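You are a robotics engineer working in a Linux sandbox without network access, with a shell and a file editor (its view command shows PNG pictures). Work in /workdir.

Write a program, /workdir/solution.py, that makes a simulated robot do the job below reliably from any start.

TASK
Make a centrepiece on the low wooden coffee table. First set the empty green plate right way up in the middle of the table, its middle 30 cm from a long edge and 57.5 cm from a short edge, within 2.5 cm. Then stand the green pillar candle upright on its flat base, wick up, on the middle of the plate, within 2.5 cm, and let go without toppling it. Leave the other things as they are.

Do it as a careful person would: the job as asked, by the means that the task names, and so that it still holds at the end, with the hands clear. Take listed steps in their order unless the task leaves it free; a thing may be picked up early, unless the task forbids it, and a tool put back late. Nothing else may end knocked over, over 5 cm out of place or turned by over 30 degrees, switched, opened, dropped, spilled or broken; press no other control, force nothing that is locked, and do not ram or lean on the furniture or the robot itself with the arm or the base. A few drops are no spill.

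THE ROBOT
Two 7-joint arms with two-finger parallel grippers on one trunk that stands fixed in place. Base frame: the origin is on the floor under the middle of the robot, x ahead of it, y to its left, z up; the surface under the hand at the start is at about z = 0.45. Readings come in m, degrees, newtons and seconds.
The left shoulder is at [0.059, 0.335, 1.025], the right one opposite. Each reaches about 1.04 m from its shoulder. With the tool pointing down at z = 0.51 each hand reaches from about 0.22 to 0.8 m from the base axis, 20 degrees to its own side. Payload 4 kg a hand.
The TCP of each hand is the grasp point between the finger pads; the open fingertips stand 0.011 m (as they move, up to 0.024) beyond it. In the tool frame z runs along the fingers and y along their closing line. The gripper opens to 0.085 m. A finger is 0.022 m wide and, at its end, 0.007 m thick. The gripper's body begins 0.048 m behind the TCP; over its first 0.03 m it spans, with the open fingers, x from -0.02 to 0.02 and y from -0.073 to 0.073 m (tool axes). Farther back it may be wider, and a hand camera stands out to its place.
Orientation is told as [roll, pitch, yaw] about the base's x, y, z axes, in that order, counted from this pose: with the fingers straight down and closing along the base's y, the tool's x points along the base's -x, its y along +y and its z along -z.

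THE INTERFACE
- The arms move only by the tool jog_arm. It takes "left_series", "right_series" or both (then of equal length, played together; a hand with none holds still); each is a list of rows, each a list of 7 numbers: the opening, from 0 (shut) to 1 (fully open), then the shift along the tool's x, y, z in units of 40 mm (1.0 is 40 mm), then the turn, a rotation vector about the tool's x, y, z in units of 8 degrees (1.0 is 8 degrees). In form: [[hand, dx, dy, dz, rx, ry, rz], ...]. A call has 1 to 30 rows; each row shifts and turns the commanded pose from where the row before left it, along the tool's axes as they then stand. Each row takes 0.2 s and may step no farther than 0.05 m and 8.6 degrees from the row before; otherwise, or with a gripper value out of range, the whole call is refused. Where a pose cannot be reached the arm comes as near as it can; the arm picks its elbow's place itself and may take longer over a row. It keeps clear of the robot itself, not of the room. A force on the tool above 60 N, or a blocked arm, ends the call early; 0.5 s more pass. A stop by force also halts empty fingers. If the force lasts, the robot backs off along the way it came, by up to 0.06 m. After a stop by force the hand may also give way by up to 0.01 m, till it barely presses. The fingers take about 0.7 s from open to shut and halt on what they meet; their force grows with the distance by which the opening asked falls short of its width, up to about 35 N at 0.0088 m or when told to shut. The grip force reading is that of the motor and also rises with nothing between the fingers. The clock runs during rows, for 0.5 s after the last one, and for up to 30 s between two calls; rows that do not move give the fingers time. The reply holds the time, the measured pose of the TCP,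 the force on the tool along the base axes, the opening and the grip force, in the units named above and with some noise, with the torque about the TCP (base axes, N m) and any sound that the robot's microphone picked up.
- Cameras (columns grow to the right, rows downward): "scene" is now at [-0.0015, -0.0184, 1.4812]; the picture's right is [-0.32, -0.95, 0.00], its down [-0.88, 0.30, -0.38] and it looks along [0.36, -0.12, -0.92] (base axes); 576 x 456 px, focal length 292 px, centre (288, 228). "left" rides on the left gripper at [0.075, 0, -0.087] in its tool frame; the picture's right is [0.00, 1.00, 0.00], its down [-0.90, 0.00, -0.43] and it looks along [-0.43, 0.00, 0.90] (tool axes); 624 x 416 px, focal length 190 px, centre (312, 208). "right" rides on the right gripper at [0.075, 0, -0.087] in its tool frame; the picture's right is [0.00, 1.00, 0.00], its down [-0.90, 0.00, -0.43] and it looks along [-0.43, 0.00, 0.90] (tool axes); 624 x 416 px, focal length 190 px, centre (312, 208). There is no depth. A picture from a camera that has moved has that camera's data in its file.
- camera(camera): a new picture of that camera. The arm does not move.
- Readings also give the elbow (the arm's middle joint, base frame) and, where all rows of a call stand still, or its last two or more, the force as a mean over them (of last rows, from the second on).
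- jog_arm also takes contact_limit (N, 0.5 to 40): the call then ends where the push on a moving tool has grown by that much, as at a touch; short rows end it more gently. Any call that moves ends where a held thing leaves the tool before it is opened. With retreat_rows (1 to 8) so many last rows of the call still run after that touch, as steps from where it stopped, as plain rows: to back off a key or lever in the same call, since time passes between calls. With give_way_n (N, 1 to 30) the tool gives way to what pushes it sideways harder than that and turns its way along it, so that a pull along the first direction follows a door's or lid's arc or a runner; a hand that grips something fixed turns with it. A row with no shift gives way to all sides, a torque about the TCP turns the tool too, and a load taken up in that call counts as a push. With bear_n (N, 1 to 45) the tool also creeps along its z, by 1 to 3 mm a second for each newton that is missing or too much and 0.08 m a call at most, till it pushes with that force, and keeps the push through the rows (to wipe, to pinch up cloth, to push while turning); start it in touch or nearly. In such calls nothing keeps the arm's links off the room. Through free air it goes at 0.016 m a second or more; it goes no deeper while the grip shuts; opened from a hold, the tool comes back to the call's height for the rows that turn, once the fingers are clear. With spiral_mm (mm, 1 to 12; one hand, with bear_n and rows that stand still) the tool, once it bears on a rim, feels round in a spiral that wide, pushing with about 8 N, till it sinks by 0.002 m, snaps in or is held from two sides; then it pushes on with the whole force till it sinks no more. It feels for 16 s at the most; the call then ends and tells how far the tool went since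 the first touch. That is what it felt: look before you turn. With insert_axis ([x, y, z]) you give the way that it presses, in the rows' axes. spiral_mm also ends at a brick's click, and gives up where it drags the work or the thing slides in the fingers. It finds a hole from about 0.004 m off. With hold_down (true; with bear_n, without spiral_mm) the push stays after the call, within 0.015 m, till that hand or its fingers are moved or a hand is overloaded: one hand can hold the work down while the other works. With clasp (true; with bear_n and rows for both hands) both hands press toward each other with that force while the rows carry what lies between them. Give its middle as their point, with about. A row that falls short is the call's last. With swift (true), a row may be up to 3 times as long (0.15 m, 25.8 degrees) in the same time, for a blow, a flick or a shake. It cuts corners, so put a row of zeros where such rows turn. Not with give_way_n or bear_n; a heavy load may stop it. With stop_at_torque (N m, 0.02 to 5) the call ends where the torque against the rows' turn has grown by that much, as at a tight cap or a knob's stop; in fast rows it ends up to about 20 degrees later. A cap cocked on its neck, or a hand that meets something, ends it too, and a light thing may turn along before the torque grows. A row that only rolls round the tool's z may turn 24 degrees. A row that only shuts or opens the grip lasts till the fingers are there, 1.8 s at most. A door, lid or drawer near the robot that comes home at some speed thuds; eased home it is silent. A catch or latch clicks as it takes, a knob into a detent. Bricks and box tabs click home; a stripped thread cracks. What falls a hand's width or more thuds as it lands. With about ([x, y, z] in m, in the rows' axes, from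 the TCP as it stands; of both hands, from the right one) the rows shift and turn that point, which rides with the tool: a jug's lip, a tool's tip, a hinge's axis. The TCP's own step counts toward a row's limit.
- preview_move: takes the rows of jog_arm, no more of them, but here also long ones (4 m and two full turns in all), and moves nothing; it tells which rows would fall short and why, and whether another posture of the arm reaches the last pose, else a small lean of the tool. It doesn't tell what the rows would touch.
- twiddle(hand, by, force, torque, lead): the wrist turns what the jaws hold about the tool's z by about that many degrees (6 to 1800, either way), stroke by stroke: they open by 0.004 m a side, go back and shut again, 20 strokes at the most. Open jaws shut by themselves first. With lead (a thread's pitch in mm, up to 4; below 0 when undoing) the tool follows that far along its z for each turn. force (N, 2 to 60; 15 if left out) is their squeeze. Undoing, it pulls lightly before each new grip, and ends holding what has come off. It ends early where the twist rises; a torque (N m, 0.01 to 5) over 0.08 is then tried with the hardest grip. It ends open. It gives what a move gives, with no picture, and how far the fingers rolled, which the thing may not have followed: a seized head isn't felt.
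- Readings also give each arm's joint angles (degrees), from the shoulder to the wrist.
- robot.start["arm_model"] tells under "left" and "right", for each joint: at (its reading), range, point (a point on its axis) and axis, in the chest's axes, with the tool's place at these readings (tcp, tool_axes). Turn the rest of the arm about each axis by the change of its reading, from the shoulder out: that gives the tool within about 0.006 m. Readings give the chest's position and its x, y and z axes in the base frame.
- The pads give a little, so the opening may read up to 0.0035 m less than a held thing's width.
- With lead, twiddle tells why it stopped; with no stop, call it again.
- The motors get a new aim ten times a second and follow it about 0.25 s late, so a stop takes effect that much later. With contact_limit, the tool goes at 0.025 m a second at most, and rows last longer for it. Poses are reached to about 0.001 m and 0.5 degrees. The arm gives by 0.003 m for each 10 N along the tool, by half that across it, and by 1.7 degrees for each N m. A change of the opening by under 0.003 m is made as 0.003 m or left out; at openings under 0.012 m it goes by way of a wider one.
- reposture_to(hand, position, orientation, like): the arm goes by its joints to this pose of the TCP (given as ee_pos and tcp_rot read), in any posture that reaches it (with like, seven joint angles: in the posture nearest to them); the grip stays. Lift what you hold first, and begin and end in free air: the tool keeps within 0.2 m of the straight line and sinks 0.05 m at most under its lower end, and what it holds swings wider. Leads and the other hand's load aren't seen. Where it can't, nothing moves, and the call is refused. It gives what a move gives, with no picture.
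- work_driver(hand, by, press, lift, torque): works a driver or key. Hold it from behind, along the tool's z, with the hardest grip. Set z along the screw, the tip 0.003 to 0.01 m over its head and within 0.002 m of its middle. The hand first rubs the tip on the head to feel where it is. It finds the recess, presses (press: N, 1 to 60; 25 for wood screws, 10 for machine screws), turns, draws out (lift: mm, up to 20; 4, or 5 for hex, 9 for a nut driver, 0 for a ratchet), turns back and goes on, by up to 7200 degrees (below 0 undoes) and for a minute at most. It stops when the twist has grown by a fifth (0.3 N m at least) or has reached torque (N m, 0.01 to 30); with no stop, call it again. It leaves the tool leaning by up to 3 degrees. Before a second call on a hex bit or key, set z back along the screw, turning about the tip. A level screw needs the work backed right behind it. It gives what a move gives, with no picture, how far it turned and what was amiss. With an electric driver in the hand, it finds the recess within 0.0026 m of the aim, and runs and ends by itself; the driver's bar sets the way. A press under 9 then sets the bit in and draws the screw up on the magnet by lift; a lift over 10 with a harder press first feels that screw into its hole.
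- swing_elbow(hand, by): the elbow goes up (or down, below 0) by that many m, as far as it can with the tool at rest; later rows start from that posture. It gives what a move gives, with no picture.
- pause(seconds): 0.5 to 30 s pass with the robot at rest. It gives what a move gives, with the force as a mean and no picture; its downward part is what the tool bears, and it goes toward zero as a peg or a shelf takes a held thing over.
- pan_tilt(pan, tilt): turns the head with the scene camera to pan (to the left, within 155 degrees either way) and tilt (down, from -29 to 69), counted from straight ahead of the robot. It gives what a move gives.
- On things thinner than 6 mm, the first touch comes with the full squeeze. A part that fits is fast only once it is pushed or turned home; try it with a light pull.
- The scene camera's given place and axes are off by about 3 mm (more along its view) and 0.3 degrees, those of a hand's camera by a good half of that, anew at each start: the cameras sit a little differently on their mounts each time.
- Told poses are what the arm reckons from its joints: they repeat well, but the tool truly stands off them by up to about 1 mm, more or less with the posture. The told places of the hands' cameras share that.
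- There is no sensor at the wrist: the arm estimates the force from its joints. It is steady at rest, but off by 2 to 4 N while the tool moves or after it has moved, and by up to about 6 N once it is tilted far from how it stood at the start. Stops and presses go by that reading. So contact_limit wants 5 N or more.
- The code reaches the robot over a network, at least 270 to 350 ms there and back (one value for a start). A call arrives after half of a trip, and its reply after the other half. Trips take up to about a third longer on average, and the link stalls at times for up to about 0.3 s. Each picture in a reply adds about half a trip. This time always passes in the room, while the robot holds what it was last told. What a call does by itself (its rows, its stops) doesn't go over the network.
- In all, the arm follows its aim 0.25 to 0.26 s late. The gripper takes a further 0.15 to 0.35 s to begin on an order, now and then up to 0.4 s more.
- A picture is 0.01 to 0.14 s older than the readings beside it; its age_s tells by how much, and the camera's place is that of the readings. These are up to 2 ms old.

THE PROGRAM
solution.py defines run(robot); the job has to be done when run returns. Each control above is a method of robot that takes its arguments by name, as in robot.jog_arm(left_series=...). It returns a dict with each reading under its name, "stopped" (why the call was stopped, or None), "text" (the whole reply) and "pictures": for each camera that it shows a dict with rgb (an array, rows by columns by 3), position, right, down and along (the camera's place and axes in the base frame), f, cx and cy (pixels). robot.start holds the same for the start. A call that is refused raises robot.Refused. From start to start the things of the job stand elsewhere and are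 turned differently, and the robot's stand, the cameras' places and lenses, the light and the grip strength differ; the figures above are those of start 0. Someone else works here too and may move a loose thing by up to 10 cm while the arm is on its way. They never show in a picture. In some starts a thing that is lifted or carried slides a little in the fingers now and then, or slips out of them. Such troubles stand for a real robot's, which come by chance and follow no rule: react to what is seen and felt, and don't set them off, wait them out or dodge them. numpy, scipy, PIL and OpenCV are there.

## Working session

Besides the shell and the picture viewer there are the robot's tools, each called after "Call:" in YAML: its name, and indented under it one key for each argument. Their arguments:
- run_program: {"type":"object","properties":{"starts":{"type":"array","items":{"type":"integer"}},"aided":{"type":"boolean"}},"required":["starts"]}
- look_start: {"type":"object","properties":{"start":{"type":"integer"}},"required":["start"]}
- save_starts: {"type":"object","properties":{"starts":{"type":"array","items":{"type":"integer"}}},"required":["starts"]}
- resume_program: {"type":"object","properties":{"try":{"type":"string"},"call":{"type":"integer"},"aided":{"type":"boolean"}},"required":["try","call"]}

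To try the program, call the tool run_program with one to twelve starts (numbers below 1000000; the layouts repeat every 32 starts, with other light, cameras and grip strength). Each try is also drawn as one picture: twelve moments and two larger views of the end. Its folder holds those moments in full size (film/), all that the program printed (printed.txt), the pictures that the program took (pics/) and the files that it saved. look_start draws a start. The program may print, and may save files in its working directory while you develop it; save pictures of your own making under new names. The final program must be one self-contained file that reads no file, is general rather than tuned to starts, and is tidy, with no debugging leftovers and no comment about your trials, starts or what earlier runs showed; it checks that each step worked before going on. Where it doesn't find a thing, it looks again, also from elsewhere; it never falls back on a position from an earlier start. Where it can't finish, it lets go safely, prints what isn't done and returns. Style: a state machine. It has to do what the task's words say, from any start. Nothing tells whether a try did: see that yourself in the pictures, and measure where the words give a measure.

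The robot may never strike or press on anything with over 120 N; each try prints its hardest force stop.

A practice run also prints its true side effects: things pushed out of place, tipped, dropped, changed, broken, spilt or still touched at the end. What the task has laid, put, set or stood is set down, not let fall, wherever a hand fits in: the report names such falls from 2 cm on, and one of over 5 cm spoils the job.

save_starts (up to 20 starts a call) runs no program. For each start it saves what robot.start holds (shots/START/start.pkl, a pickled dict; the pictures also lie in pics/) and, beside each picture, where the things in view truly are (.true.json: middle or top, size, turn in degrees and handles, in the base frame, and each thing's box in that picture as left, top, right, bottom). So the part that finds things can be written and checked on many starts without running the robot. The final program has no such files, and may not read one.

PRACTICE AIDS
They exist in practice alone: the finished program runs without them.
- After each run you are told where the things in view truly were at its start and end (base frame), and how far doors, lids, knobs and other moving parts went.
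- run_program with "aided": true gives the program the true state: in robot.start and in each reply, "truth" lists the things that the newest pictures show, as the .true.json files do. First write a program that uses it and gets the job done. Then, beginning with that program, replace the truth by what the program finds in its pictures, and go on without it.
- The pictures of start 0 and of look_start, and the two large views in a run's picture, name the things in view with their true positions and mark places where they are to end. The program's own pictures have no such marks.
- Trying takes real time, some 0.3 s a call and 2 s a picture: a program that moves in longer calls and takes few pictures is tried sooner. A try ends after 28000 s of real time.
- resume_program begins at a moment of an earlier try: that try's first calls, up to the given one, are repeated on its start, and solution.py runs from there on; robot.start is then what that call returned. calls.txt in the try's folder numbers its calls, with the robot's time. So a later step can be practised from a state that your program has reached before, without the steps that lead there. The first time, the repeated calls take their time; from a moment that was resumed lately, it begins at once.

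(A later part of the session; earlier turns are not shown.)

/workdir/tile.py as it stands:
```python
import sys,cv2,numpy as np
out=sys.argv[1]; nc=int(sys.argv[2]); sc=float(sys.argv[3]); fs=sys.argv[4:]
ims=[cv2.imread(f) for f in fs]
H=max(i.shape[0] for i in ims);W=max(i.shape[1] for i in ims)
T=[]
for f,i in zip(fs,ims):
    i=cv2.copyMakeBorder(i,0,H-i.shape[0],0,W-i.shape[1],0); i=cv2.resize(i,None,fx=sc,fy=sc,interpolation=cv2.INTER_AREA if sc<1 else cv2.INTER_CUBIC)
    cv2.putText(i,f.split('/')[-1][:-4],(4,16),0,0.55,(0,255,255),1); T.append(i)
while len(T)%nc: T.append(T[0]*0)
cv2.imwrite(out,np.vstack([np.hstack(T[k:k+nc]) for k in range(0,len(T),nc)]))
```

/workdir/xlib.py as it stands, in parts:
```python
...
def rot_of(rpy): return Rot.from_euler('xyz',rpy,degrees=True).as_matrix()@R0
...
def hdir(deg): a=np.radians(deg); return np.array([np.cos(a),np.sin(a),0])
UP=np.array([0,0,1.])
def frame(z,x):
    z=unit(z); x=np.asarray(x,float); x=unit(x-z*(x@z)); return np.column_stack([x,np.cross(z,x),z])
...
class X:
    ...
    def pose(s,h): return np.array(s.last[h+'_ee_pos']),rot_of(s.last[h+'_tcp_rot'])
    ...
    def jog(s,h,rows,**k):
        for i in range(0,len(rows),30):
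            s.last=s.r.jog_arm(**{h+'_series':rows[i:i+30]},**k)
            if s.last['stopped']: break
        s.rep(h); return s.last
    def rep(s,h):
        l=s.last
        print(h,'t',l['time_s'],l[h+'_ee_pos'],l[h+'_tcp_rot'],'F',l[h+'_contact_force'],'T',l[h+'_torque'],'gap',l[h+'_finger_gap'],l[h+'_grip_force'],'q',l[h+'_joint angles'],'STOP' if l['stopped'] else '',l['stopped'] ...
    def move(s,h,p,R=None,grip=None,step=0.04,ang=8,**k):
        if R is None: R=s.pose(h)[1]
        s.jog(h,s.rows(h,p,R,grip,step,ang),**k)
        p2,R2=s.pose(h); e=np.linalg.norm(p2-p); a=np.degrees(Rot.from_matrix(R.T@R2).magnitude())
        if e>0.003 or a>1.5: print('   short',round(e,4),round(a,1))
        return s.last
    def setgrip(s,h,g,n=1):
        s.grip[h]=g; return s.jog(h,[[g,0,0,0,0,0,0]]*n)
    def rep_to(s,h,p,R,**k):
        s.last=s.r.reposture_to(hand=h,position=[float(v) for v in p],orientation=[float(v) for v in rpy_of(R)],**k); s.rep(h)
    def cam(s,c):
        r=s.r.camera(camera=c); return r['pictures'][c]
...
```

```bash
cd /workdir; head -24 runs/008_start3/printed.txt | grep -v 'side plate \[0.378' | cut -c1-330; python3 tile.py v/t.png 4 0.7 $(ls runs/008_start3/pics/*.png | grep -v 000_ | head -12)
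```

```text
right t 3.3 [0.5502, -0.1644, 0.6504] [0.0, -40.2, 43.9] F [0.8, 0.2, 0.2] T [-0.08, 0.04, -0.24] gap 0.0851 0.0 q [-38.8, 95.8, -63.2, 119.6, 146.9, 44.5, 117.0]   []
right t 4.7 [0.5537, -0.1599, 0.5428] [0.1, -40.1, 43.9] F [1.0, 0.8, -0.1] T [0.01, 0.05, -0.14] gap 0.0851 0.1 q [-39.0, 109.0, -57.3, 109.0, 158.1, 40.5, 119.1]   []
right t 6.9 [0.5871, -0.1283, 0.4886] [-0.1, -39.5, 44.1] F [-0.1, -0.9, 0.3] T [0.1, 0.0, -0.1] gap 0.0851 0.1 q [-32.3, 113.9, -58.3, 96.2, 157.7, 35.9, 121.0]   []
     pillar candle [0.605, -0.111, 0.483] -46.0 90
right t 9.4 [0.5866, -0.1286, 0.4888] [-0.1, -39.6, 44.1] F [-0.1, -0.8, 0.2] T [0.2, -0.14, -0.1] gap 0.0649 34.7 q [-32.4, 114.1, -58.3, 96.3, 157.9, 36.0, 120.9]   []
     pillar candle [0.604, -0.111, 0.483] -46.0 90
right t 11.6 [0.5654, -0.1499, 0.5488] [0.1, -39.7, 43.8] F [1.4, 0.5, -5.9] T [0.0, 0.01, -0.15] gap 0.0649 34.6 q [-36.3, 107.3, -58.2, 107.5, 155.6, 40.3, 118.5]   []
     pillar candle [0.583, -0.132, 0.543] -46.0 90
right t 15.3 [0.5344, -0.2192, 0.5565] [-39.5, -5.0, 128.2] F [0.7, 0.3, -4.3] T [-0.18, -0.08, -0.24] gap 0.0649 34.5 q [-39.8, 95.4, -42.5, 113.9, 175.4, 31.9, 175.3]   []
   short 0.0088 7.7
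right t 16.4 [0.5347, -0.2202, 0.5581] [-39.0, -3.7, 128.9] F [1.2, 0.5, -4.1] T [-0.21, -0.04, -0.23] gap 0.0649 34.7 q [-38.7, 94.4, -42.0, 114.2, 175.0, 32.6, 175.5]   []
   short 0.093 97.4
     pillar candle [0.534, -0.199, 0.543] 90.0 63
right t 18.5 [0.5353, -0.2207, 0.5581] [-38.5, -2.3, 130.5] F [0.4, 0.2, -3.6] T [-0.09, -0.1, -0.03] gap 0.0649 34.5 q [-37.7, 93.4, -41.2, 114.2, 174.9, 32.5, 176.2]   []
   short 0.0982 95.4
     pillar candle [0.534, -0.2, 0.542] 92.0 62
right t 20.1 [0.5354, -0.2209, 0.5589] [-38.5, -2.3, 130.4] F [1.2, -0.4, -0.8] T [0.09, -0.1, -0.11] gap 0.0851 0.0 q [-37.7, 93.3, -41.3, 114.2, 174.8, 32.5, 176.1]   []
     pillar candle [0.588, -0.216, 0.483] 31.0 90
```

View /workdir/v/t.png

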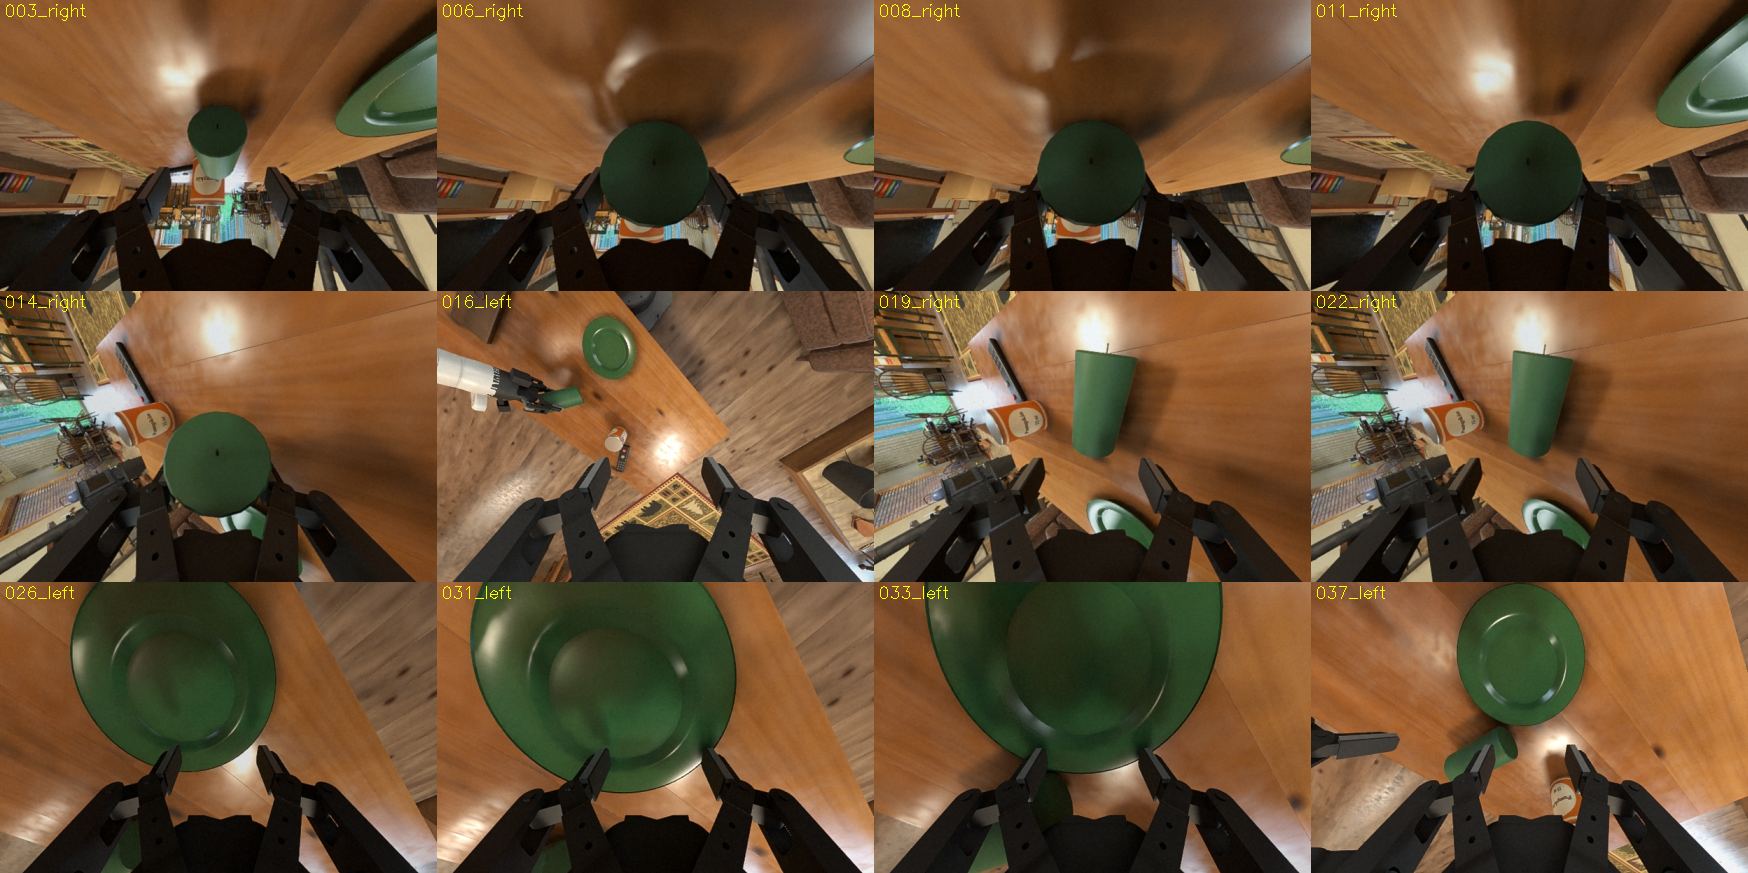

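```bash
cd /workdir; cat > kin.py <<'E'
import numpy as np
from scipy.spatial.transform import Rotation
class Kin:
    def __init__(s,m,chest):
        s.at=np.radians(m['at']); s.lim=np.radians(m['range']); s.pt=np.array(m['point'])+chest
        s.ax=np.array(m['axis']); s.ax/=np.linalg.norm(s.ax,axis=1)[:,None]
        s.tcp=np.array(m['tcp'])+chest; s.R=Rotation.from_matrix(np.array(m['tool_axes']).T).as_matrix()
        s.K=np.array([np.cross(np.eye(3),a) for a in s.ax]); s.K2=s.K@s.K
    def fk(s,q):
        n=len(q); R=np.tile(np.eye(3),(n,1,1)); P=np.empty((n,7,3)); A=np.empty((n,7,3)); p=np.tile(s.pt[0],(n,1))
        d=q-s.at; sn=np.sin(d); cs=1-np.cos(d)
        for j in range(7):
            if j: p=p+R@(s.pt[j]-s.pt[j-1])
            P[:,j]=p; A[:,j]=R@s.ax[j]
            R=R@(np.eye(3)+sn[:,j,None,None]*s.K[j]+cs[:,j,None,None]*s.K2[j])
        return p+R@(s.tcp-s.pt[6]),R@s.R,P,A
    def jac(s,q):
        p,R,P,A=s.fk(q)
        return p,R,np.concatenate([np.cross(A,p[:,None]-P),A],2).transpose(0,2,1)
E
cat > solution.py <<'E'
import sys; sys.path.insert(0,'/workdir')
from xlib import *
def run(robot):
    x=X(robot); log=[]
    x.rep=lambda h:None
    def mv(h,p,R):
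        rows=x.rows(h,p,R)
        for i in range(0,len(rows),3):
            q0=x.last[h+'_joint angles']; a=x.pose(h)
            x.jog(h,rows[i:i+3]); log.append((h,q0,a,x.last[h+'_joint angles'],x.pose(h),rows[i:i+3]))
    mv('right',[0.55,-0.16,0.7],rot_of([0,-40,44]))
    mv('right',[0.55,-0.16,0.7],rot_of([0,-40,0]))
    r=robot.preview_move(right_series=[[1,0,0,0,0,0,22]]); print(r['text'])
    r=robot.preview_move(right_series=[[1,0,0,0,0,0,-22]]); print(r['text'])
    r=robot.preview_move(right_series=[[1,0,0,20,0,0,0]]); print(r['text'])
    for k in range(3):
        x.rep_to('right',[0.55,-0.16,0.7],rot_of([0,-40,44]),like=[[40,70,50,100,-100,-40,-60],[-30,90,-60,110,-30,-45,-60],[60,80,70,100,-130,50,-20]][k])
        print(x.last['time_s'],x.last['right_joint angles'])
        mv('right',[0.55,-0.16,0.62],rot_of([0,-40,44]))
        R=x.pose('right')[1]
        mv('right',[0.5,-0.2,0.68],R@Rot.from_rotvec([0,0,-90],degrees=True).as_matrix())
        mv('right',[0.5,-0.2,0.7],R@Rot.from_rotvec([0,0,-179],degrees=True).as_matrix())
    pickle.dump((log,robot.start['arm_model']),open('log.pkl','wb'))
E
```

```text
(no output)
```

Call:
run_program:
  starts: [0]
  aided: true

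```text
start 0: the program ran to its end; ended at 75 s after 38 calls; force stops 0; side effects: none; picture: runs/009_start0/film.png
truly, at the start (base frame, m): side plate middle [0.525, 0.03, 0.461], turned -46.0 degrees; coffee table top top [0.477, -0.159, 0.45], turned -45.0 degrees; pillar candle middle [0.538, -0.183, 0.483], turned -46.0 degrees
truly, at the end (base frame, m): side plate middle [0.525, 0.03, 0.461], turned -46.0 degrees; coffee table top top [0.477, -0.159, 0.45], turned -45.0 degrees; pillar candle middle [0.538, -0.183, 0.483], turned -46.0 degrees; food can middle [0.642, -0.107, 0.504], turned -45.0 degrees; television remote channel key middle [0.76, -0.1, 0.472], slid to -0.0 (shut 0.0, open 0.003); television remote middle [0.784, -0.107, 0.459], turned 73.0 degrees; lever nutcracker lever middle [0.176, -0.431, 0.62], turned to 0.0 degrees (shut 0.0, open 75.0)
truly, parts that move: lever nutcracker lever turns from 0 (shut) to 75 (open) degrees: 0 at the start, 0 to 0 on the way, 0 at the end; television remote channel key slides from 0 (shut) to 3 (open) mm: -0 at the start, -0 to -0 on the way, -0 at the end
right hand would fall short: row 1 (row 1: joint 5, 7 at its end (1 is at the shoulder); short by 0.002 m and 51.0 degrees; another posture of the arm reaches the last pose)
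every row is in reach
right hand would fall short: row 1 (row 1: joint 2, 4 at its end (1 is at the shoulder); short by 0.359 m and 0.0 degrees; no clear posture reaches the last pose from here)
13.2 [3.1, 57.4, -2.7, 123.5, -143.3, 39.2, 3.3]
38.7 [-36.5, 85.5, -63.4, 122.2, -38.0, -41.4, -68.5]
61.4 [38.3, 68.8, 46.5, 124.7, -129.4, 71.4, -36.1]
```

```bash
cd /workdir; cat > an.py <<'E'
import pickle,numpy as np
from kin import *
np.set_printoptions(precision=1,suppress=True,linewidth=200)
log,am=pickle.load(open('runs/009_start0/log.pkl','rb'))
K=Kin(am['right'],np.array([0,0,1.0248]))
from scipy.spatial.transform import Slerp
for h,q0,a,q1,b,rows in log:
    q=np.radians([q0]); 
    pe,Re,_=K.jac(np.radians([q1])); p0,R0,_=K.jac(q)
    sl=Slerp([0,1],Rotation.from_matrix([R0[0],Re[0]]))
    for t in np.linspace(0,1,20)[1:]:
        for it in range(4):
            p,R,J=K.jac(q); e=np.r_[p0[0]+(pe[0]-p0[0])*t-p[0],(sl(t)*Rotation.from_matrix(R[0]).inv()).as_rotvec()]
            q=q+np.linalg.pinv(J[0])@e
    print(np.array(q1),'| dev from minnorm',np.array(q1)-np.degrees(q[0]),'fkerr %.4f'%np.linalg.norm(pe[0]-b[0]))
E
python3 an.py
```

```text
[  21.4   39.    37.   106.2  -52.9   40.5 -116.3] | dev from minnorm [-0.2 -0.1 -0.3 -0.   0.2 -0.2 -0.2] fkerr 0.0002
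[  14.6   45.7   17.6  121.2 -113.3   31.   -43. ] | dev from minnorm [ 1.8  0.3  2.6  0.1  0.8  1.7 -1.5] fkerr 0.0008
[  22.3   59.8   23.3  124.4 -133.    54.8  -18.8] | dev from minnorm [ 1.9  0.6  2.6  0.1  0.7  1.7 -2. ] fkerr 0.0005
[  33.9   59.7   21.9  129.4 -161.5   50.   -24.9] | dev from minnorm [-0.2 -0.  -0.2 -0.  -0.1 -0.1  0.2] fkerr 0.0003
[  56.1   63.5   35.3  126.6 -174.3   35.5  -52.9] | dev from minnorm [  8.6   3.8  12.1   0.3  13.9  -0.3 -19.6] fkerr 0.0007
[   5.7   70.2    0.5  118.8 -146.9   47.6    7.3] | dev from minnorm [ 0.6 -0.   0.7  0.   0.3  0.4 -0.8] fkerr 0.0010
[  10.1   68.4    8.1  122.4 -142.9   53.    23.6] | dev from minnorm [-0.4 -0.  -0.5 -0.  -0.2 -0.3  0.4] fkerr 0.0004
[  14.7   67.5   16.   126.  -139.8   59.2   40.2] | dev from minnorm [ 0.2  0.   0.2  0.   0.1  0.1 -0.2] fkerr 0.0003
[  19.1   67.    23.8  129.4 -136.4   64.8   58. ] | dev from minnorm [ 0.1  0.   0.2  0.   0.   0.1 -0.1] fkerr 0.0010
[  22.8   67.4   31.4  132.7 -133.7   71.1   77.3] | dev from minnorm [ 0.1  0.   0.1  0.   0.   0.1 -0.1] fkerr 0.0005
[  27.    69.1   37.4  133.1 -132.4   75.4   94.6] | dev from minnorm [-0. -0. -0. -0. -0. -0.  0.] fkerr 0.0004
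[  31.1   71.    43.4  133.5 -131.    79.6  112.1] | dev from minnorm [-0. -0. -0. -0. -0. -0.  0.] fkerr 0.0008
[  34.6   73.6   49.2  134.  -130.3   84.3  129.9] | dev from minnorm [-0. -0. -0. -0.  0. -0.  0.] fkerr 0.0007
[  38.3   76.3   54.9  134.5 -130.1   88.5  147.4] | dev from minnorm [-0.1 -0.1 -0.1 -0.   0.  -0.1  0.1] fkerr 0.0006
[-37.1  97.7 -59.1 117.1 -27.6 -42.8 -67.2] | dev from minnorm [-0.1  0.3 -0.3 -0.  -0.2 -0.2  0.5] fkerr 0.0008
[-35.6  90.6 -53.3 121.  -21.1 -40.6 -57. ] | dev from minnorm [ 0.1 -0.2  0.2  0.   0.2  0.1 -0.4] fkerr 0.0001
[-33.7  83.7 -47.7 124.5 -14.1 -38.7 -46.8] | dev from minnorm [ 0.1 -0.1  0.2  0.   0.2  0.1 -0.3] fkerr 0.0004
[-31.9  77.7 -42.2 127.8  -6.1 -37.5 -36.4] | dev from minnorm [ 0.1 -0.1  0.1  0.   0.2  0.  -0.2] fkerr 0.0004
[-29.9  72.1 -36.7 131.1   2.3 -37.6 -25.5] | dev from minnorm [ 0.  -0.   0.1  0.   0.1 -0.  -0.1] fkerr 0.0004
[-25.9  68.3 -31.1 131.2  10.2 -37.3 -14.3] | dev from minnorm [ 0.  -0.   0.   0.   0.  -0.  -0.1] fkerr 0.0009
[-21.3  65.  -25.2 131.6  17.6 -38.4  -2.7] | dev from minnorm [ 0.  -0.   0.1  0.   0.1 -0.  -0.1] fkerr 0.0008
[-16.5  62.2 -19.  132.1  24.1 -40.1   9.5] | dev from minnorm [ 0. -0.  0.  0.  0. -0. -0.] fkerr 0.0005
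[-11.7  59.6 -12.7 132.3  30.1 -41.6  22.5] | dev from minnorm [-0.   0.  -0.1 -0.  -0.   0.   0.1] fkerr 0.0004
[  36.6   80.7   40.9  119.6 -139.7   74.7  -32.6] | dev from minnorm [ 0.  0.  0.  0. -0.  0. -0.] fkerr 0.0004
[  40.4   83.2   48.2  123.3 -139.1   82.1  -14.6] | dev from minnorm [-0.  -0.  -0.1 -0.   0.  -0.   0.1] fkerr 0.0004
[  43.6   86.6   55.8  126.8 -138.2   89.9    3.5] | dev from minnorm [ 0.1  0.1  0.1  0.  -0.   0.1 -0.1] fkerr 0.0010
[  45.9   90.9   63.   130.4 -138.1   98.6   22.3] | dev from minnorm [ 0.  0.  0.  0. -0.  0. -0.] fkerr 0.0002
[  44.7   90.1   65.3  133.4 -135.1  101.9   46.8] | dev from minnorm [-2.5 -5.5 -5.3 -0.1  2.2 -5.5  6.2] fkerr 0.0004
[  43.9   88.2   64.2  133.7 -134.3  100.7   70.8] | dev from minnorm [-3.2 -7.  -6.8 -0.1  2.7 -7.   7.7] fkerr 0.0005
[  43.9   87.3   64.7  134.1 -133.4  100.3   93. ] | dev from minnorm [-2.6 -5.6 -5.5 -0.1  2.  -5.7  6.1] fkerr 0.0008
[  43.6   86.4   64.8  134.3 -132.5  100.1  115.7] | dev from minnorm [-2.6 -5.7 -5.6 -0.1  1.9 -5.9  6.1] fkerr 0.0004
[  43.3   85.5   65.   134.4 -131.5   99.9  138.1] | dev from minnorm [-2.5 -5.5 -5.5 -0.1  1.8 -5.9  5.8] fkerr 0.0003
```

```bash
cd /workdir; cat >> kin.py <<'E'
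    def ik(s,q,p,R,it=30):
        q=q.copy()
        for _ in range(it):
            a,B,J=s.jac(q); e=np.c_[p-a,0.3*Rotation.from_matrix(R@B.transpose(0,2,1)).as_rotvec()]; J[:,3:]*=0.3
            d=(J.transpose(0,2,1)@np.linalg.solve(J@J.transpose(0,2,1)+1e-4*np.eye(6),e[...,None]))[...,0]
            q+=d*np.minimum(1,0.4/(np.abs(d).max(1,keepdims=True)+1e-9))
        q=(q+np.pi)%(2*np.pi)-np.pi
        return q,np.linalg.norm(e,axis=1)
    def best(s,p,R):
        q=np.random.default_rng(0).uniform([-1.5,.5,-1.5,.5,-3,-1.5,-3],[1.5,2,1.5,2.3,3,1.5,3],(200,7))
        q,e=s.ik(q,p,R); m=np.degrees(np.minimum(q-s.lim[:,0],s.lim[:,1]-q)); P=s.fk(q)[2]
        sc=np.minimum(m.min(1),np.minimum(40,np.degrees(abs(q[:,5]))))+30*P[:,3,2]-1000*(e>1e-3)
        return np.degrees(q[sc.argmax()]),sc.max()
E
cat >> xlib.py <<'E'
def goto(x,h,p,R):
    from kin import Kin
    K=Kin(x.r.start['arm_model'][h],np.array(x.r.start['chest position']))
    q,sc=K.best(np.asarray(p,float),R); print('posture',q.round(),round(sc))
    x.rep_to(h,p,R,like=[float(v) for v in q])
def true(x,name):
    r=x.r.camera(camera='scene')
    for t in r['truth']:
        if t['name']==name: return np.array(t['centre'])
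def brief(x):
    def rep(h):
        l=x.last; t=[(t['centre'],t['tilt']) for t in l.get('truth',[]) if t['name'] in x.watch]
        print(l[h+'_ee_pos'],'F',l[h+'_contact_force'],'gap',l[h+'_finger_gap'],l[h+'_grip_force'],(l['stopped'] or '')[:60],t)
    x.rep=rep
E
cat > solution.py <<'E'
import sys; sys.path.insert(0,'/workdir')
from xlib import *
def run(robot):
    x=X(robot); x.watch=['side plate']; brief(x); h='left'
    R=rot_of([0,0,0]); pl=np.array([0.525,0.03,0.45])
    x.move(h,pl+UP*0.07,R,grip=0); pl=true(x,'side plate'); pl[2]=.45
    x.move(h,pl+UP*0.05,R); pl=true(x,'side plate'); pl[2]=.45
    for r in (0,):
        x.move(h,pl+[r,0,0.01],R,step=0.003,contact_limit=5)
        x.move(h,pl+[r,0,0.06],R)
    x.move(h,pl+[-0.13,0,0.06],R)
    x.move(h,pl+[-0.13,0,0.01],R,step=0.003,contact_limit=5); x.move(h,pl+[-0.13,0,0.06],R)
    x.move(h,pl+UP*0.06,R,grip=0.8)
    x.move(h,pl+UP*0.025,R,step=0.005,contact_limit=5); x.setgrip(h,1)
    x.move(h,pl+UP*0.021,R,step=0.005,contact_limit=5)
    x.move(h,pl+[0,0.08,0.021],R,step=0.012); x.cam(h)
    x.move(h,pl+[-0.06,0.08,0.021],R,step=0.012)
    x.move(h,pl+[0,0.04,0.021],R,step=0.012)
    x.move(h,pl+[0,0.04,0.2],R,step=0.03)
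    pl=true(x,'side plate'); pl[2]=.45
    d=hdir(-45); 
    def RR(el):
        e=np.radians(el); z=d*np.cos(e)-UP*np.sin(e); return frame(z,np.cross(UP,d))
    gap=0.026; el=33; R=RR(el); n=np.cross(R[:,2],np.cross(UP,d)); n*=np.sign(n[2])
    tip=pl-d*0.078+UP*0.0085
    p=tip-R[:,2]*0.024+n*gap/2
    x.setgrip(h,gap/0.085)
    goto(x,h,p-d*0.05+UP*0.15,R)
    x.move(h,p-d*0.04+UP*0.02,R); x.cam(h)
    x.move(h,p-d*0.03,R,step=0.005,contact_limit=6)
    x.move(h,p,R,step=0.005,contact_limit=6); x.cam(h)
    x.setgrip(h,0); x.cam(h)
    x.move(h,p+UP*0.02,RR(24),step=0.005,ang=2); x.cam(h)
    x.move(h,p+UP*0.04,RR(16),step=0.005,ang=2); x.cam(h); x.cam('right')
    x.move(h,p+UP*0.04+[-0.05,0,0],RR(16),step=0.015,ang=2)
    p=p+[-0.05,0,0]
    x.move(h,p+UP*0.02,RR(24),step=0.005,ang=2)
    x.move(h,p,RR(33),step=0.005,ang=2)
    x.setgrip(h,gap/0.085); x.move(h,p-d*0.04,RR(33),step=0.005); x.cam(h)
    x.move(h,p-d*0.04+UP*0.1,RR(33))
E
```

```text
(no output)
```

Call:
run_program:
  starts: [0]
  aided: true

```text
start 0: the program ran to its end; ended at 71 s after 40 calls; force stops 0; side effects: none; picture: runs/010_start0/film.png
truly, at the start (base frame, m): side plate middle [0.525, 0.03, 0.461], turned -46.0 degrees; coffee table top top [0.477, -0.159, 0.45], turned -45.0 degrees; pillar candle middle [0.538, -0.183, 0.483], turned -46.0 degrees
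truly, at the end (base frame, m): side plate middle [0.464, 0.075, 0.461], turned -12.0 degrees; coffee table top top [0.477, -0.159, 0.45], turned -45.0 degrees; pillar candle middle [0.538, -0.183, 0.483], turned -46.0 degrees; food can middle [0.642, -0.107, 0.504], turned -45.0 degrees
truly, parts that move: television remote channel key slides from 0 (shut) to 3 (open) mm: -0 at the start, -0 to -0 on the way, -0 at the end; television remote power key slides from 0 (shut) to 3 (open) mm: -0 at the start, -0 to -0 on the way, -0 at the end
19 0.3
[0.5242, 0.03, 0.5099] F [-1.3, -0.4, 0.3] gap 0.0 28.0  [([0.525, 0.03, 0.461], 0)]
[0.3961, 0.0305, 0.5108] F [-1.2, 0.7, 1.1] gap 0.0 28.5  [([0.525, 0.03, 0.461], 0)]
[0.3938, 0.0301, 0.4739] F [-1.0, 1.4, 2.6] gap 0.0 27.7 stopped in row 14 (left hand): the force on the tool changed [([0.525, 0.03, 0.461], 0)]
   short 0.014 0.4
[0.3952, 0.0296, 0.5101] F [-1.6, 0.4, 0.8] gap 0.0 28.4  [([0.525, 0.03, 0.461], 0)]
[0.5245, 0.0308, 0.5094] F [-1.1, 0.8, 0.5] gap 0.068 0.0  [([0.525, 0.03, 0.461], 0)]
[0.5257, 0.0299, 0.475] F [-1.5, 0.1, 1.1] gap 0.068 0.0  [([0.525, 0.03, 0.461], 0)]
[0.5257, 0.0301, 0.4754] F [-0.8, 0.8, 0.9] gap 0.0851 0.0  [([0.525, 0.03, 0.461], 0)]
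[0.5247, 0.0292, 0.471] F [-0.3, 1.0, 1.5] gap 0.0851 0.1  [([0.525, 0.03, 0.461], 0)]
[0.5249, 0.1098, 0.4721] F [-0.1, 0.4, -0.1] gap 0.0851 0.1  [([0.525, 0.097, 0.461], 0)]
[0.4661, 0.1095, 0.471] F [-0.8, 0.3, 2.0] gap 0.0851 0.5  [([0.494, 0.109, 0.461], 0)]
[0.5234, 0.071, 0.4707] F [-1.7, 0.4, 1.1] gap 0.0851 0.0  [([0.509, 0.078, 0.461], 0)]
[0.5251, 0.069, 0.6499] F [-1.9, 0.1, 0.2] gap 0.0851 0.0  [([0.509, 0.078, 0.461], 0)]
[0.5253, 0.069, 0.6496] F [-1.8, 0.2, 0.2] gap 0.0264 0.1  [([0.509, 0.078, 0.461], 0)]
posture [-17.  95.  -5. 138.  44. -87. -43.] 37
[0.409, 0.1774, 0.6324] F [0.6, 0.1, -1.2] gap 0.0264 0.0  [([0.509, 0.078, 0.461], 0)]
[0.4157, 0.1705, 0.502] F [1.1, 1.3, -0.3] gap 0.0264 0.0  [([0.509, 0.078, 0.461], 0)]
[0.424, 0.1638, 0.4825] F [0.7, 0.5, -0.4] gap 0.0264 0.1  [([0.509, 0.078, 0.461], 0)]
[0.4448, 0.1418, 0.4819] F [-0.2, 1.5, -1.5] gap 0.0264 0.1  [([0.509, 0.078, 0.461], 0)]
[0.445, 0.1414, 0.4853] F [-0.8, 1.5, 1.7] gap 0.0073 34.8  [([0.514, 0.074, 0.465], 4)]
[0.4447, 0.1423, 0.4991] F [1.3, 0.3, -2.2] gap 0.004 31.7  [([0.513, 0.076, 0.472], 10)]
   short 0.0034 1.3
[0.4444, 0.1431, 0.5229] F [0.7, 0.9, -2.5] gap 0.004 31.8  [([0.515, 0.074, 0.511], 1)]
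[0.3943, 0.1425, 0.5226] F [1.1, 0.2, -2.8] gap 0.004 31.4  [([0.465, 0.073, 0.511], 1)]
[0.395, 0.142, 0.5027] F [0.4, 0.9, -1.6] gap 0.004 31.3  [([0.464, 0.075, 0.477], 9)]
[0.395, 0.1425, 0.4854] F [-0.8, 2.3, 3.7] gap 0.0069 34.6  [([0.464, 0.075, 0.465], 4)]
   short 0.003 1.5
[0.395, 0.1426, 0.4852] F [0.8, -0.5, -1.0] gap 0.0261 0.3  [([0.464, 0.075, 0.461], 0)]
[0.3727, 0.1653, 0.4807] F [1.1, 0.1, -0.3] gap 0.0261 0.0  [([0.464, 0.075, 0.461], 0)]
   short 0.0085 1.0
[0.3727, 0.1651, 0.4806] F [0.9, 0.1, -0.3] gap 0.0261 0.0  [([0.464, 0.075, 0.461], 0)]
   short 0.1022 1.0
```

```bash
cd /workdir; head -8 runs/010_start0/printed.txt | cut -c1-200; tail -4 runs/010_start0/calls.txt; python3 tile.py v/t.png 4 0.7 $(ls runs/010_start0/pics/*.png | grep -v '000_\|scene' | tail -7) runs/010_start0/film/11*
cat > solution.py <<'E'
import sys; sys.path.insert(0,'/workdir')
from xlib import *
def run(robot):
    x=X(robot); h='left'; print(robot.start['text'])
    p,R=x.pose(h)
    rows=x.rows(h,p+UP*.1,R,grip=.3)
    print(robot.preview_move(left_series=rows)['text'])
    print(x.jog(h,rows)['text'][-300:])
E
```

```text
[0.5253, 0.0293, 0.5192] F [-1.6, 0.7, 1.3] gap 0.0 27.9  [([0.525, 0.03, 0.461], 0)]
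[0.5246, 0.0296, 0.5009] F [-1.3, 1.6, 1.9] gap 0.0 28.5  [([0.525, 0.03, 0.461], 0)]
[0.5252, 0.0301, 0.479] F [-1.5, 2.3, 1.1] gap 0.0 28.3 stopped in row 10 (left hand): the force on the tool changed [([0.525, 0.03, 0.461], 0)]
   short 0.019 0.3
[0.5242, 0.03, 0.5099] F [-1.3, -0.4, 0.3] gap 0.0 28.0  [([0.525, 0.03, 0.461], 0)]
[0.3961, 0.0305, 0.5108] F [-1.2, 0.7, 1.1] gap 0.0 28.5  [([0.525, 0.03, 0.461], 0)]
[0.3938, 0.0301, 0.4739] F [-1.0, 1.4, 2.6] gap 0.0 27.7 stopped in row 14 (left hand): the force on the tool changed [([0.525, 0.03, 0.461], 0)]
   short 0.014 0.4
37 64.8 s jog_arm
38 68.9 s jog_arm
39 69.2 s camera
40 70.5 s jog_arm
```

View /workdir/v/t.png

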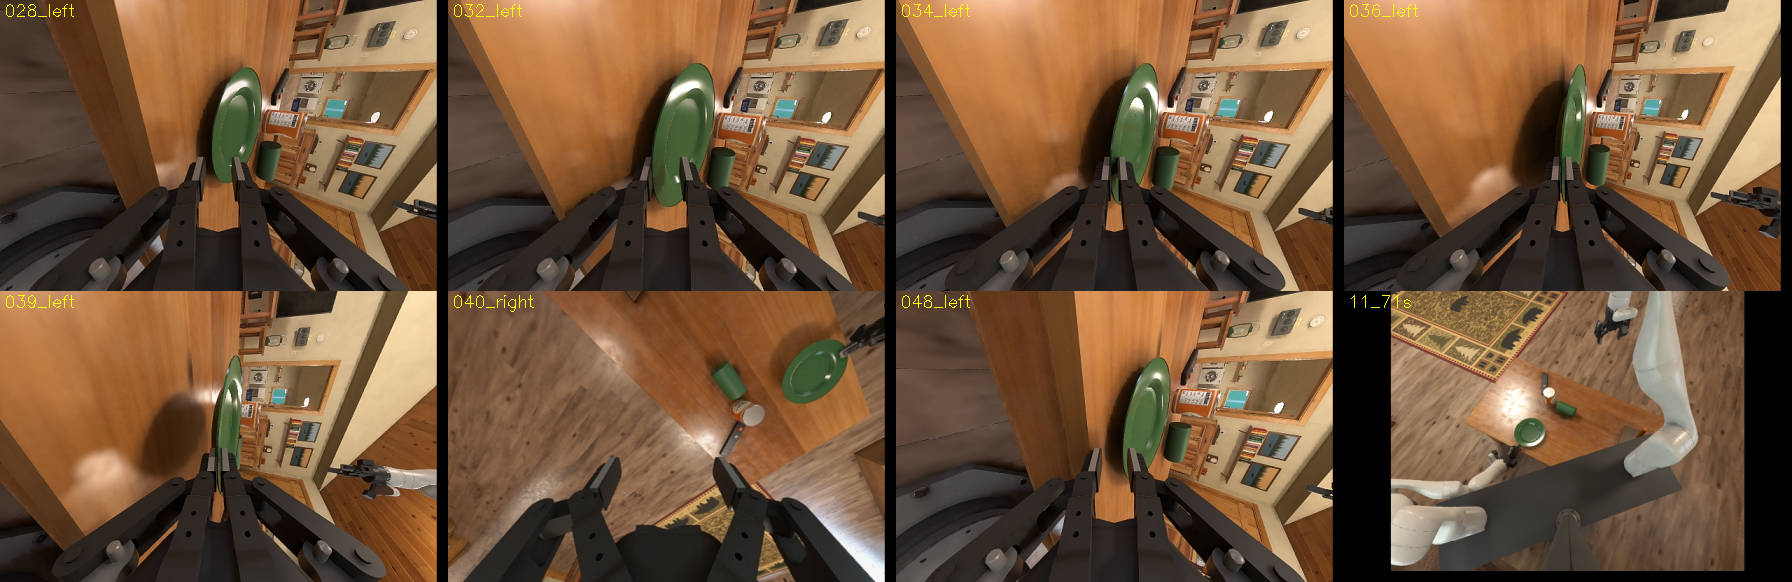

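Call:
resume_program:
  try: "010_start0"
  call: 38
  aided: true

```text
start 0: the program ran to its end; ended at 70 s after 2 calls; force stops 0; side effects: none; picture: runs/011_start0/film.png
truly, at the start (base frame, m): side plate middle [0.525, 0.03, 0.461], turned -46.0 degrees; coffee table top top [0.477, -0.159, 0.45], turned -45.0 degrees; pillar candle middle [0.538, -0.183, 0.483], turned -46.0 degrees
truly, at the end (base frame, m): side plate middle [0.464, 0.075, 0.461], turned -12.0 degrees; coffee table top top [0.477, -0.159, 0.45], turned -45.0 degrees; pillar candle middle [0.538, -0.183, 0.483], turned -46.0 degrees; food can middle [0.642, -0.107, 0.504], turned -45.0 degrees
time_s: 68.9
left_ee_pos: [0.3718, 0.1647, 0.4807]
left_tcp_rot: [55.6, 0.1, -134.9]
left_contact_force: [1.6, 0.3, -0.5]
left_torque: [0.35, -0.13, -0.05]
left_finger_gap: 0.0261
left_grip_force: 0.0
left_joint angles: [-55.9, 124.2, -20.8, 116.9, 46.5, -50.8, -7.0]
left_elbow: [0.251, 0.623, 0.7899]
left hand out of reach, approached as far as the arm can: row 8 (row 8: the arm would meet the robot's body; short by 0.004 m and 0.0 degrees)
right_ee_pos: [0.585, -0.4033, 0.9046]
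right_tcp_rot: [0.1, 0.1, 0.1]
right_contact_force: [-0.5, 0.5, -0.5]
right_torque: [-0.08, -0.09, 0.07]
right_finger_gap: 0.0851
right_grip_force: 0.1
right_joint angles: [20.1, 44.5, 52.1, 82.3, -35.9, 70.8, -144.0]
right_elbow: [0.343, -0.235, 1.322]
left joints allow a turn about the tool's z of: [0.0, -10.0]
chest position: [-0.0001, -0.0001, 1.0248]
chest axes: [[1.0, 0.0, 0.0], [0.0, 1.0, 0.0], [0.0, 0.0, 1.0]]
head pan, tilt: [-18.7, 67.5]
left hand would fall short: row 1, 2, 3 (row 1: the arm would meet the robot's body; short by 0.033 m and 0.0 degrees; no clear posture reaches the last pose from here; it does with the tool turned by [11.0, 11.0, 0.0] degrees about the base axes)
left t 70.3 [0.3717, 0.1645, 0.4806] [55.6, 0.1, -134.9] F [1.6, 0.3, -0.4] T [0.35, -0.13, -0.06] gap 0.0261 0.1 q [-55.9, 124.2, -20.8, 116.9, 46.5, -50.8, -7.0]   []

right_joint angles: [20.1, 44.5, 52.1, 82.3, -35.9, 70.8, -144.0]
right_elbow: [0.343, -0.235, 1.322]
left joints allow a turn about the tool's z of: [0.0, -10.0]
chest position: [-0.0001, -0.0001, 1.0248]
chest axes: [[1.0, 0.0, 0.0], [0.0, 1.0, 0.0], [0.0, 0.0, 1.0]]
head pan, tilt: [-18.7, 67.5]
```

```bash
cd /workdir
cat > solution.py <<'E'
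import sys; sys.path.insert(0,'/workdir')
from xlib import *
def run(robot):
    x=X(robot); h='left'; x.rep=lambda h:None
    d=hdir(-20); spot=np.array([0.72,0.12,0.45])
    def RR(el):
        e=np.radians(el); z=d*np.cos(e)-UP*np.sin(e); return frame(z,np.cross(UP,d))
    goto(x,h,spot+UP*.15,RR(40)); print(x.last['time_s'],x.last['left_joint angles'])
    for gap in (0.026,0.004):
        x.move(h,spot+UP*.07,RR(40)); x.setgrip(h,gap/0.085)
        for el in (45,36,32,28,24,20,15):
            x.move(h,spot+UP*.058,RR(el))
            x.move(h,spot+UP*.01,RR(el),step=0.003,contact_limit=5)
            p,R=x.pose(h); print('G',x.last['left_finger_gap'],round(np.degrees(np.arcsin(-R[2,2])),1),round(p[2]-.45,4),x.last['left_contact_force'],x.last['left_torque'],bool(x.last['stopped']))
            x.move(h,spot+UP*.058,RR(el))
E
python3 - <<'E'
import numpy as np,json
p=json.load(open('/workdir/start0/pics/000_scene.json'))
for u,v in ((472,322),(200,310),(380,256),(450,283),(330,381),(150,440),(289,372)):
    d=np.array(p['along'])+(u-288)/p['f']*np.array(p['right'])+(v-228)/p['f']*np.array(p['down'])
    print(u,v,(p['position']+d*(0.74-p['position'][2])/d[2]).round(3))
E
```

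```text
472 322 [-0.087 -0.46   0.74 ]
200 310 [0.151 0.158 0.74 ]
380 256 [ 0.136 -0.321  0.74 ]
450 283 [ 0.014 -0.459  0.74 ]
330 381 [-0.095 -0.087  0.74 ]
150 440 [-0.077  0.314  0.74 ]
289 372 [-0.048 -0.005  0.74 ]
```

Call:
run_program:
  starts: [3]
  aided: true

```text
start 3: the program ran to its end; ended at 96 s after 47 calls; force stops 0; side effects: none; picture: runs/012_start3/film.png
truly, at the start (base frame, m): side plate middle [0.378, -0.032, 0.461], turned 92.0 degrees; coffee table top top [0.513, -0.124, 0.45], turned -45.0 degrees; pillar candle middle [0.605, -0.111, 0.483], turned -46.0 degrees
truly, at the end (base frame, m): side plate middle [0.378, -0.032, 0.461], turned 92.0 degrees; coffee table top top [0.513, -0.124, 0.45], turned -45.0 degrees; pillar candle middle [0.605, -0.111, 0.483], turned -46.0 degrees; food can middle [0.711, -0.038, 0.504], turned -45.0 degrees; television remote middle [0.853, -0.038, 0.459], turned 73.0 degrees
posture [ 17.  78.   1.  94.   5. -42. -92.] 73
12.3 [15.2, 78.5, -1.7, 93.7, 3.4, -42.3, -88.2]
   short 0.0201 0.1
G 0.026 45.1 0.0301 [0.4, -0.8, 0.9] [0.0, 0.1, -0.05] True
   short 0.0206 0.3
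G 0.026 36.0 0.0306 [-1.2, 0.1, 0.8] [0.09, 0.17, 0.01] True
   short 0.0205 0.5
G 0.026 32.3 0.0305 [0.3, -0.6, 0.7] [0.11, 0.26, 0.15] True
   short 0.0202 0.4
G 0.026 28.2 0.0302 [-0.4, 0.6, -0.1] [-0.03, 0.13, -0.03] True
   short 0.0219 0.2
G 0.026 24.0 0.0319 [1.5, -0.8, 0.8] [0.09, 0.23, 0.1] True
   short 0.0285 0.1
G 0.026 20.0 0.0385 [1.5, -1.3, 0.6] [0.09, 0.28, 0.15] True
   short 0.0352 0.4
G 0.026 15.3 0.0452 [1.4, -2.0, 0.9] [0.13, 0.35, 0.25] True
   short 0.0129 0.1
G 0.004 45.1 0.0229 [0.0, 0.6, 1.0] [-0.02, 0.08, -0.16] True
   short 0.012 0.2
G 0.004 36.2 0.022 [-1.6, -0.1, 1.0] [0.05, 0.18, 0.07] True
   short 0.0114 0.4
G 0.004 32.0 0.0214 [0.4, -3.4, 2.3] [0.31, 0.38, 0.3] True
   short 0.0153 0.3
G 0.004 28.2 0.0253 [0.4, -1.2, 2.3] [0.2, 0.41, 0.15] True
   short 0.021 0.6
G 0.004 24.4 0.031 [0.4, -2.5, 0.1] [0.09, 0.25, 0.26] True
   short 0.0273 0.2
G 0.004 19.9 0.0373 [1.5, 0.0, 0.1] [-0.02, 0.33, -0.01] True
   short 0.034 0.2
G 0.004 15.1 0.044 [1.0, -3.1, 2.2] [0.19, 0.59, 0.31] True
```

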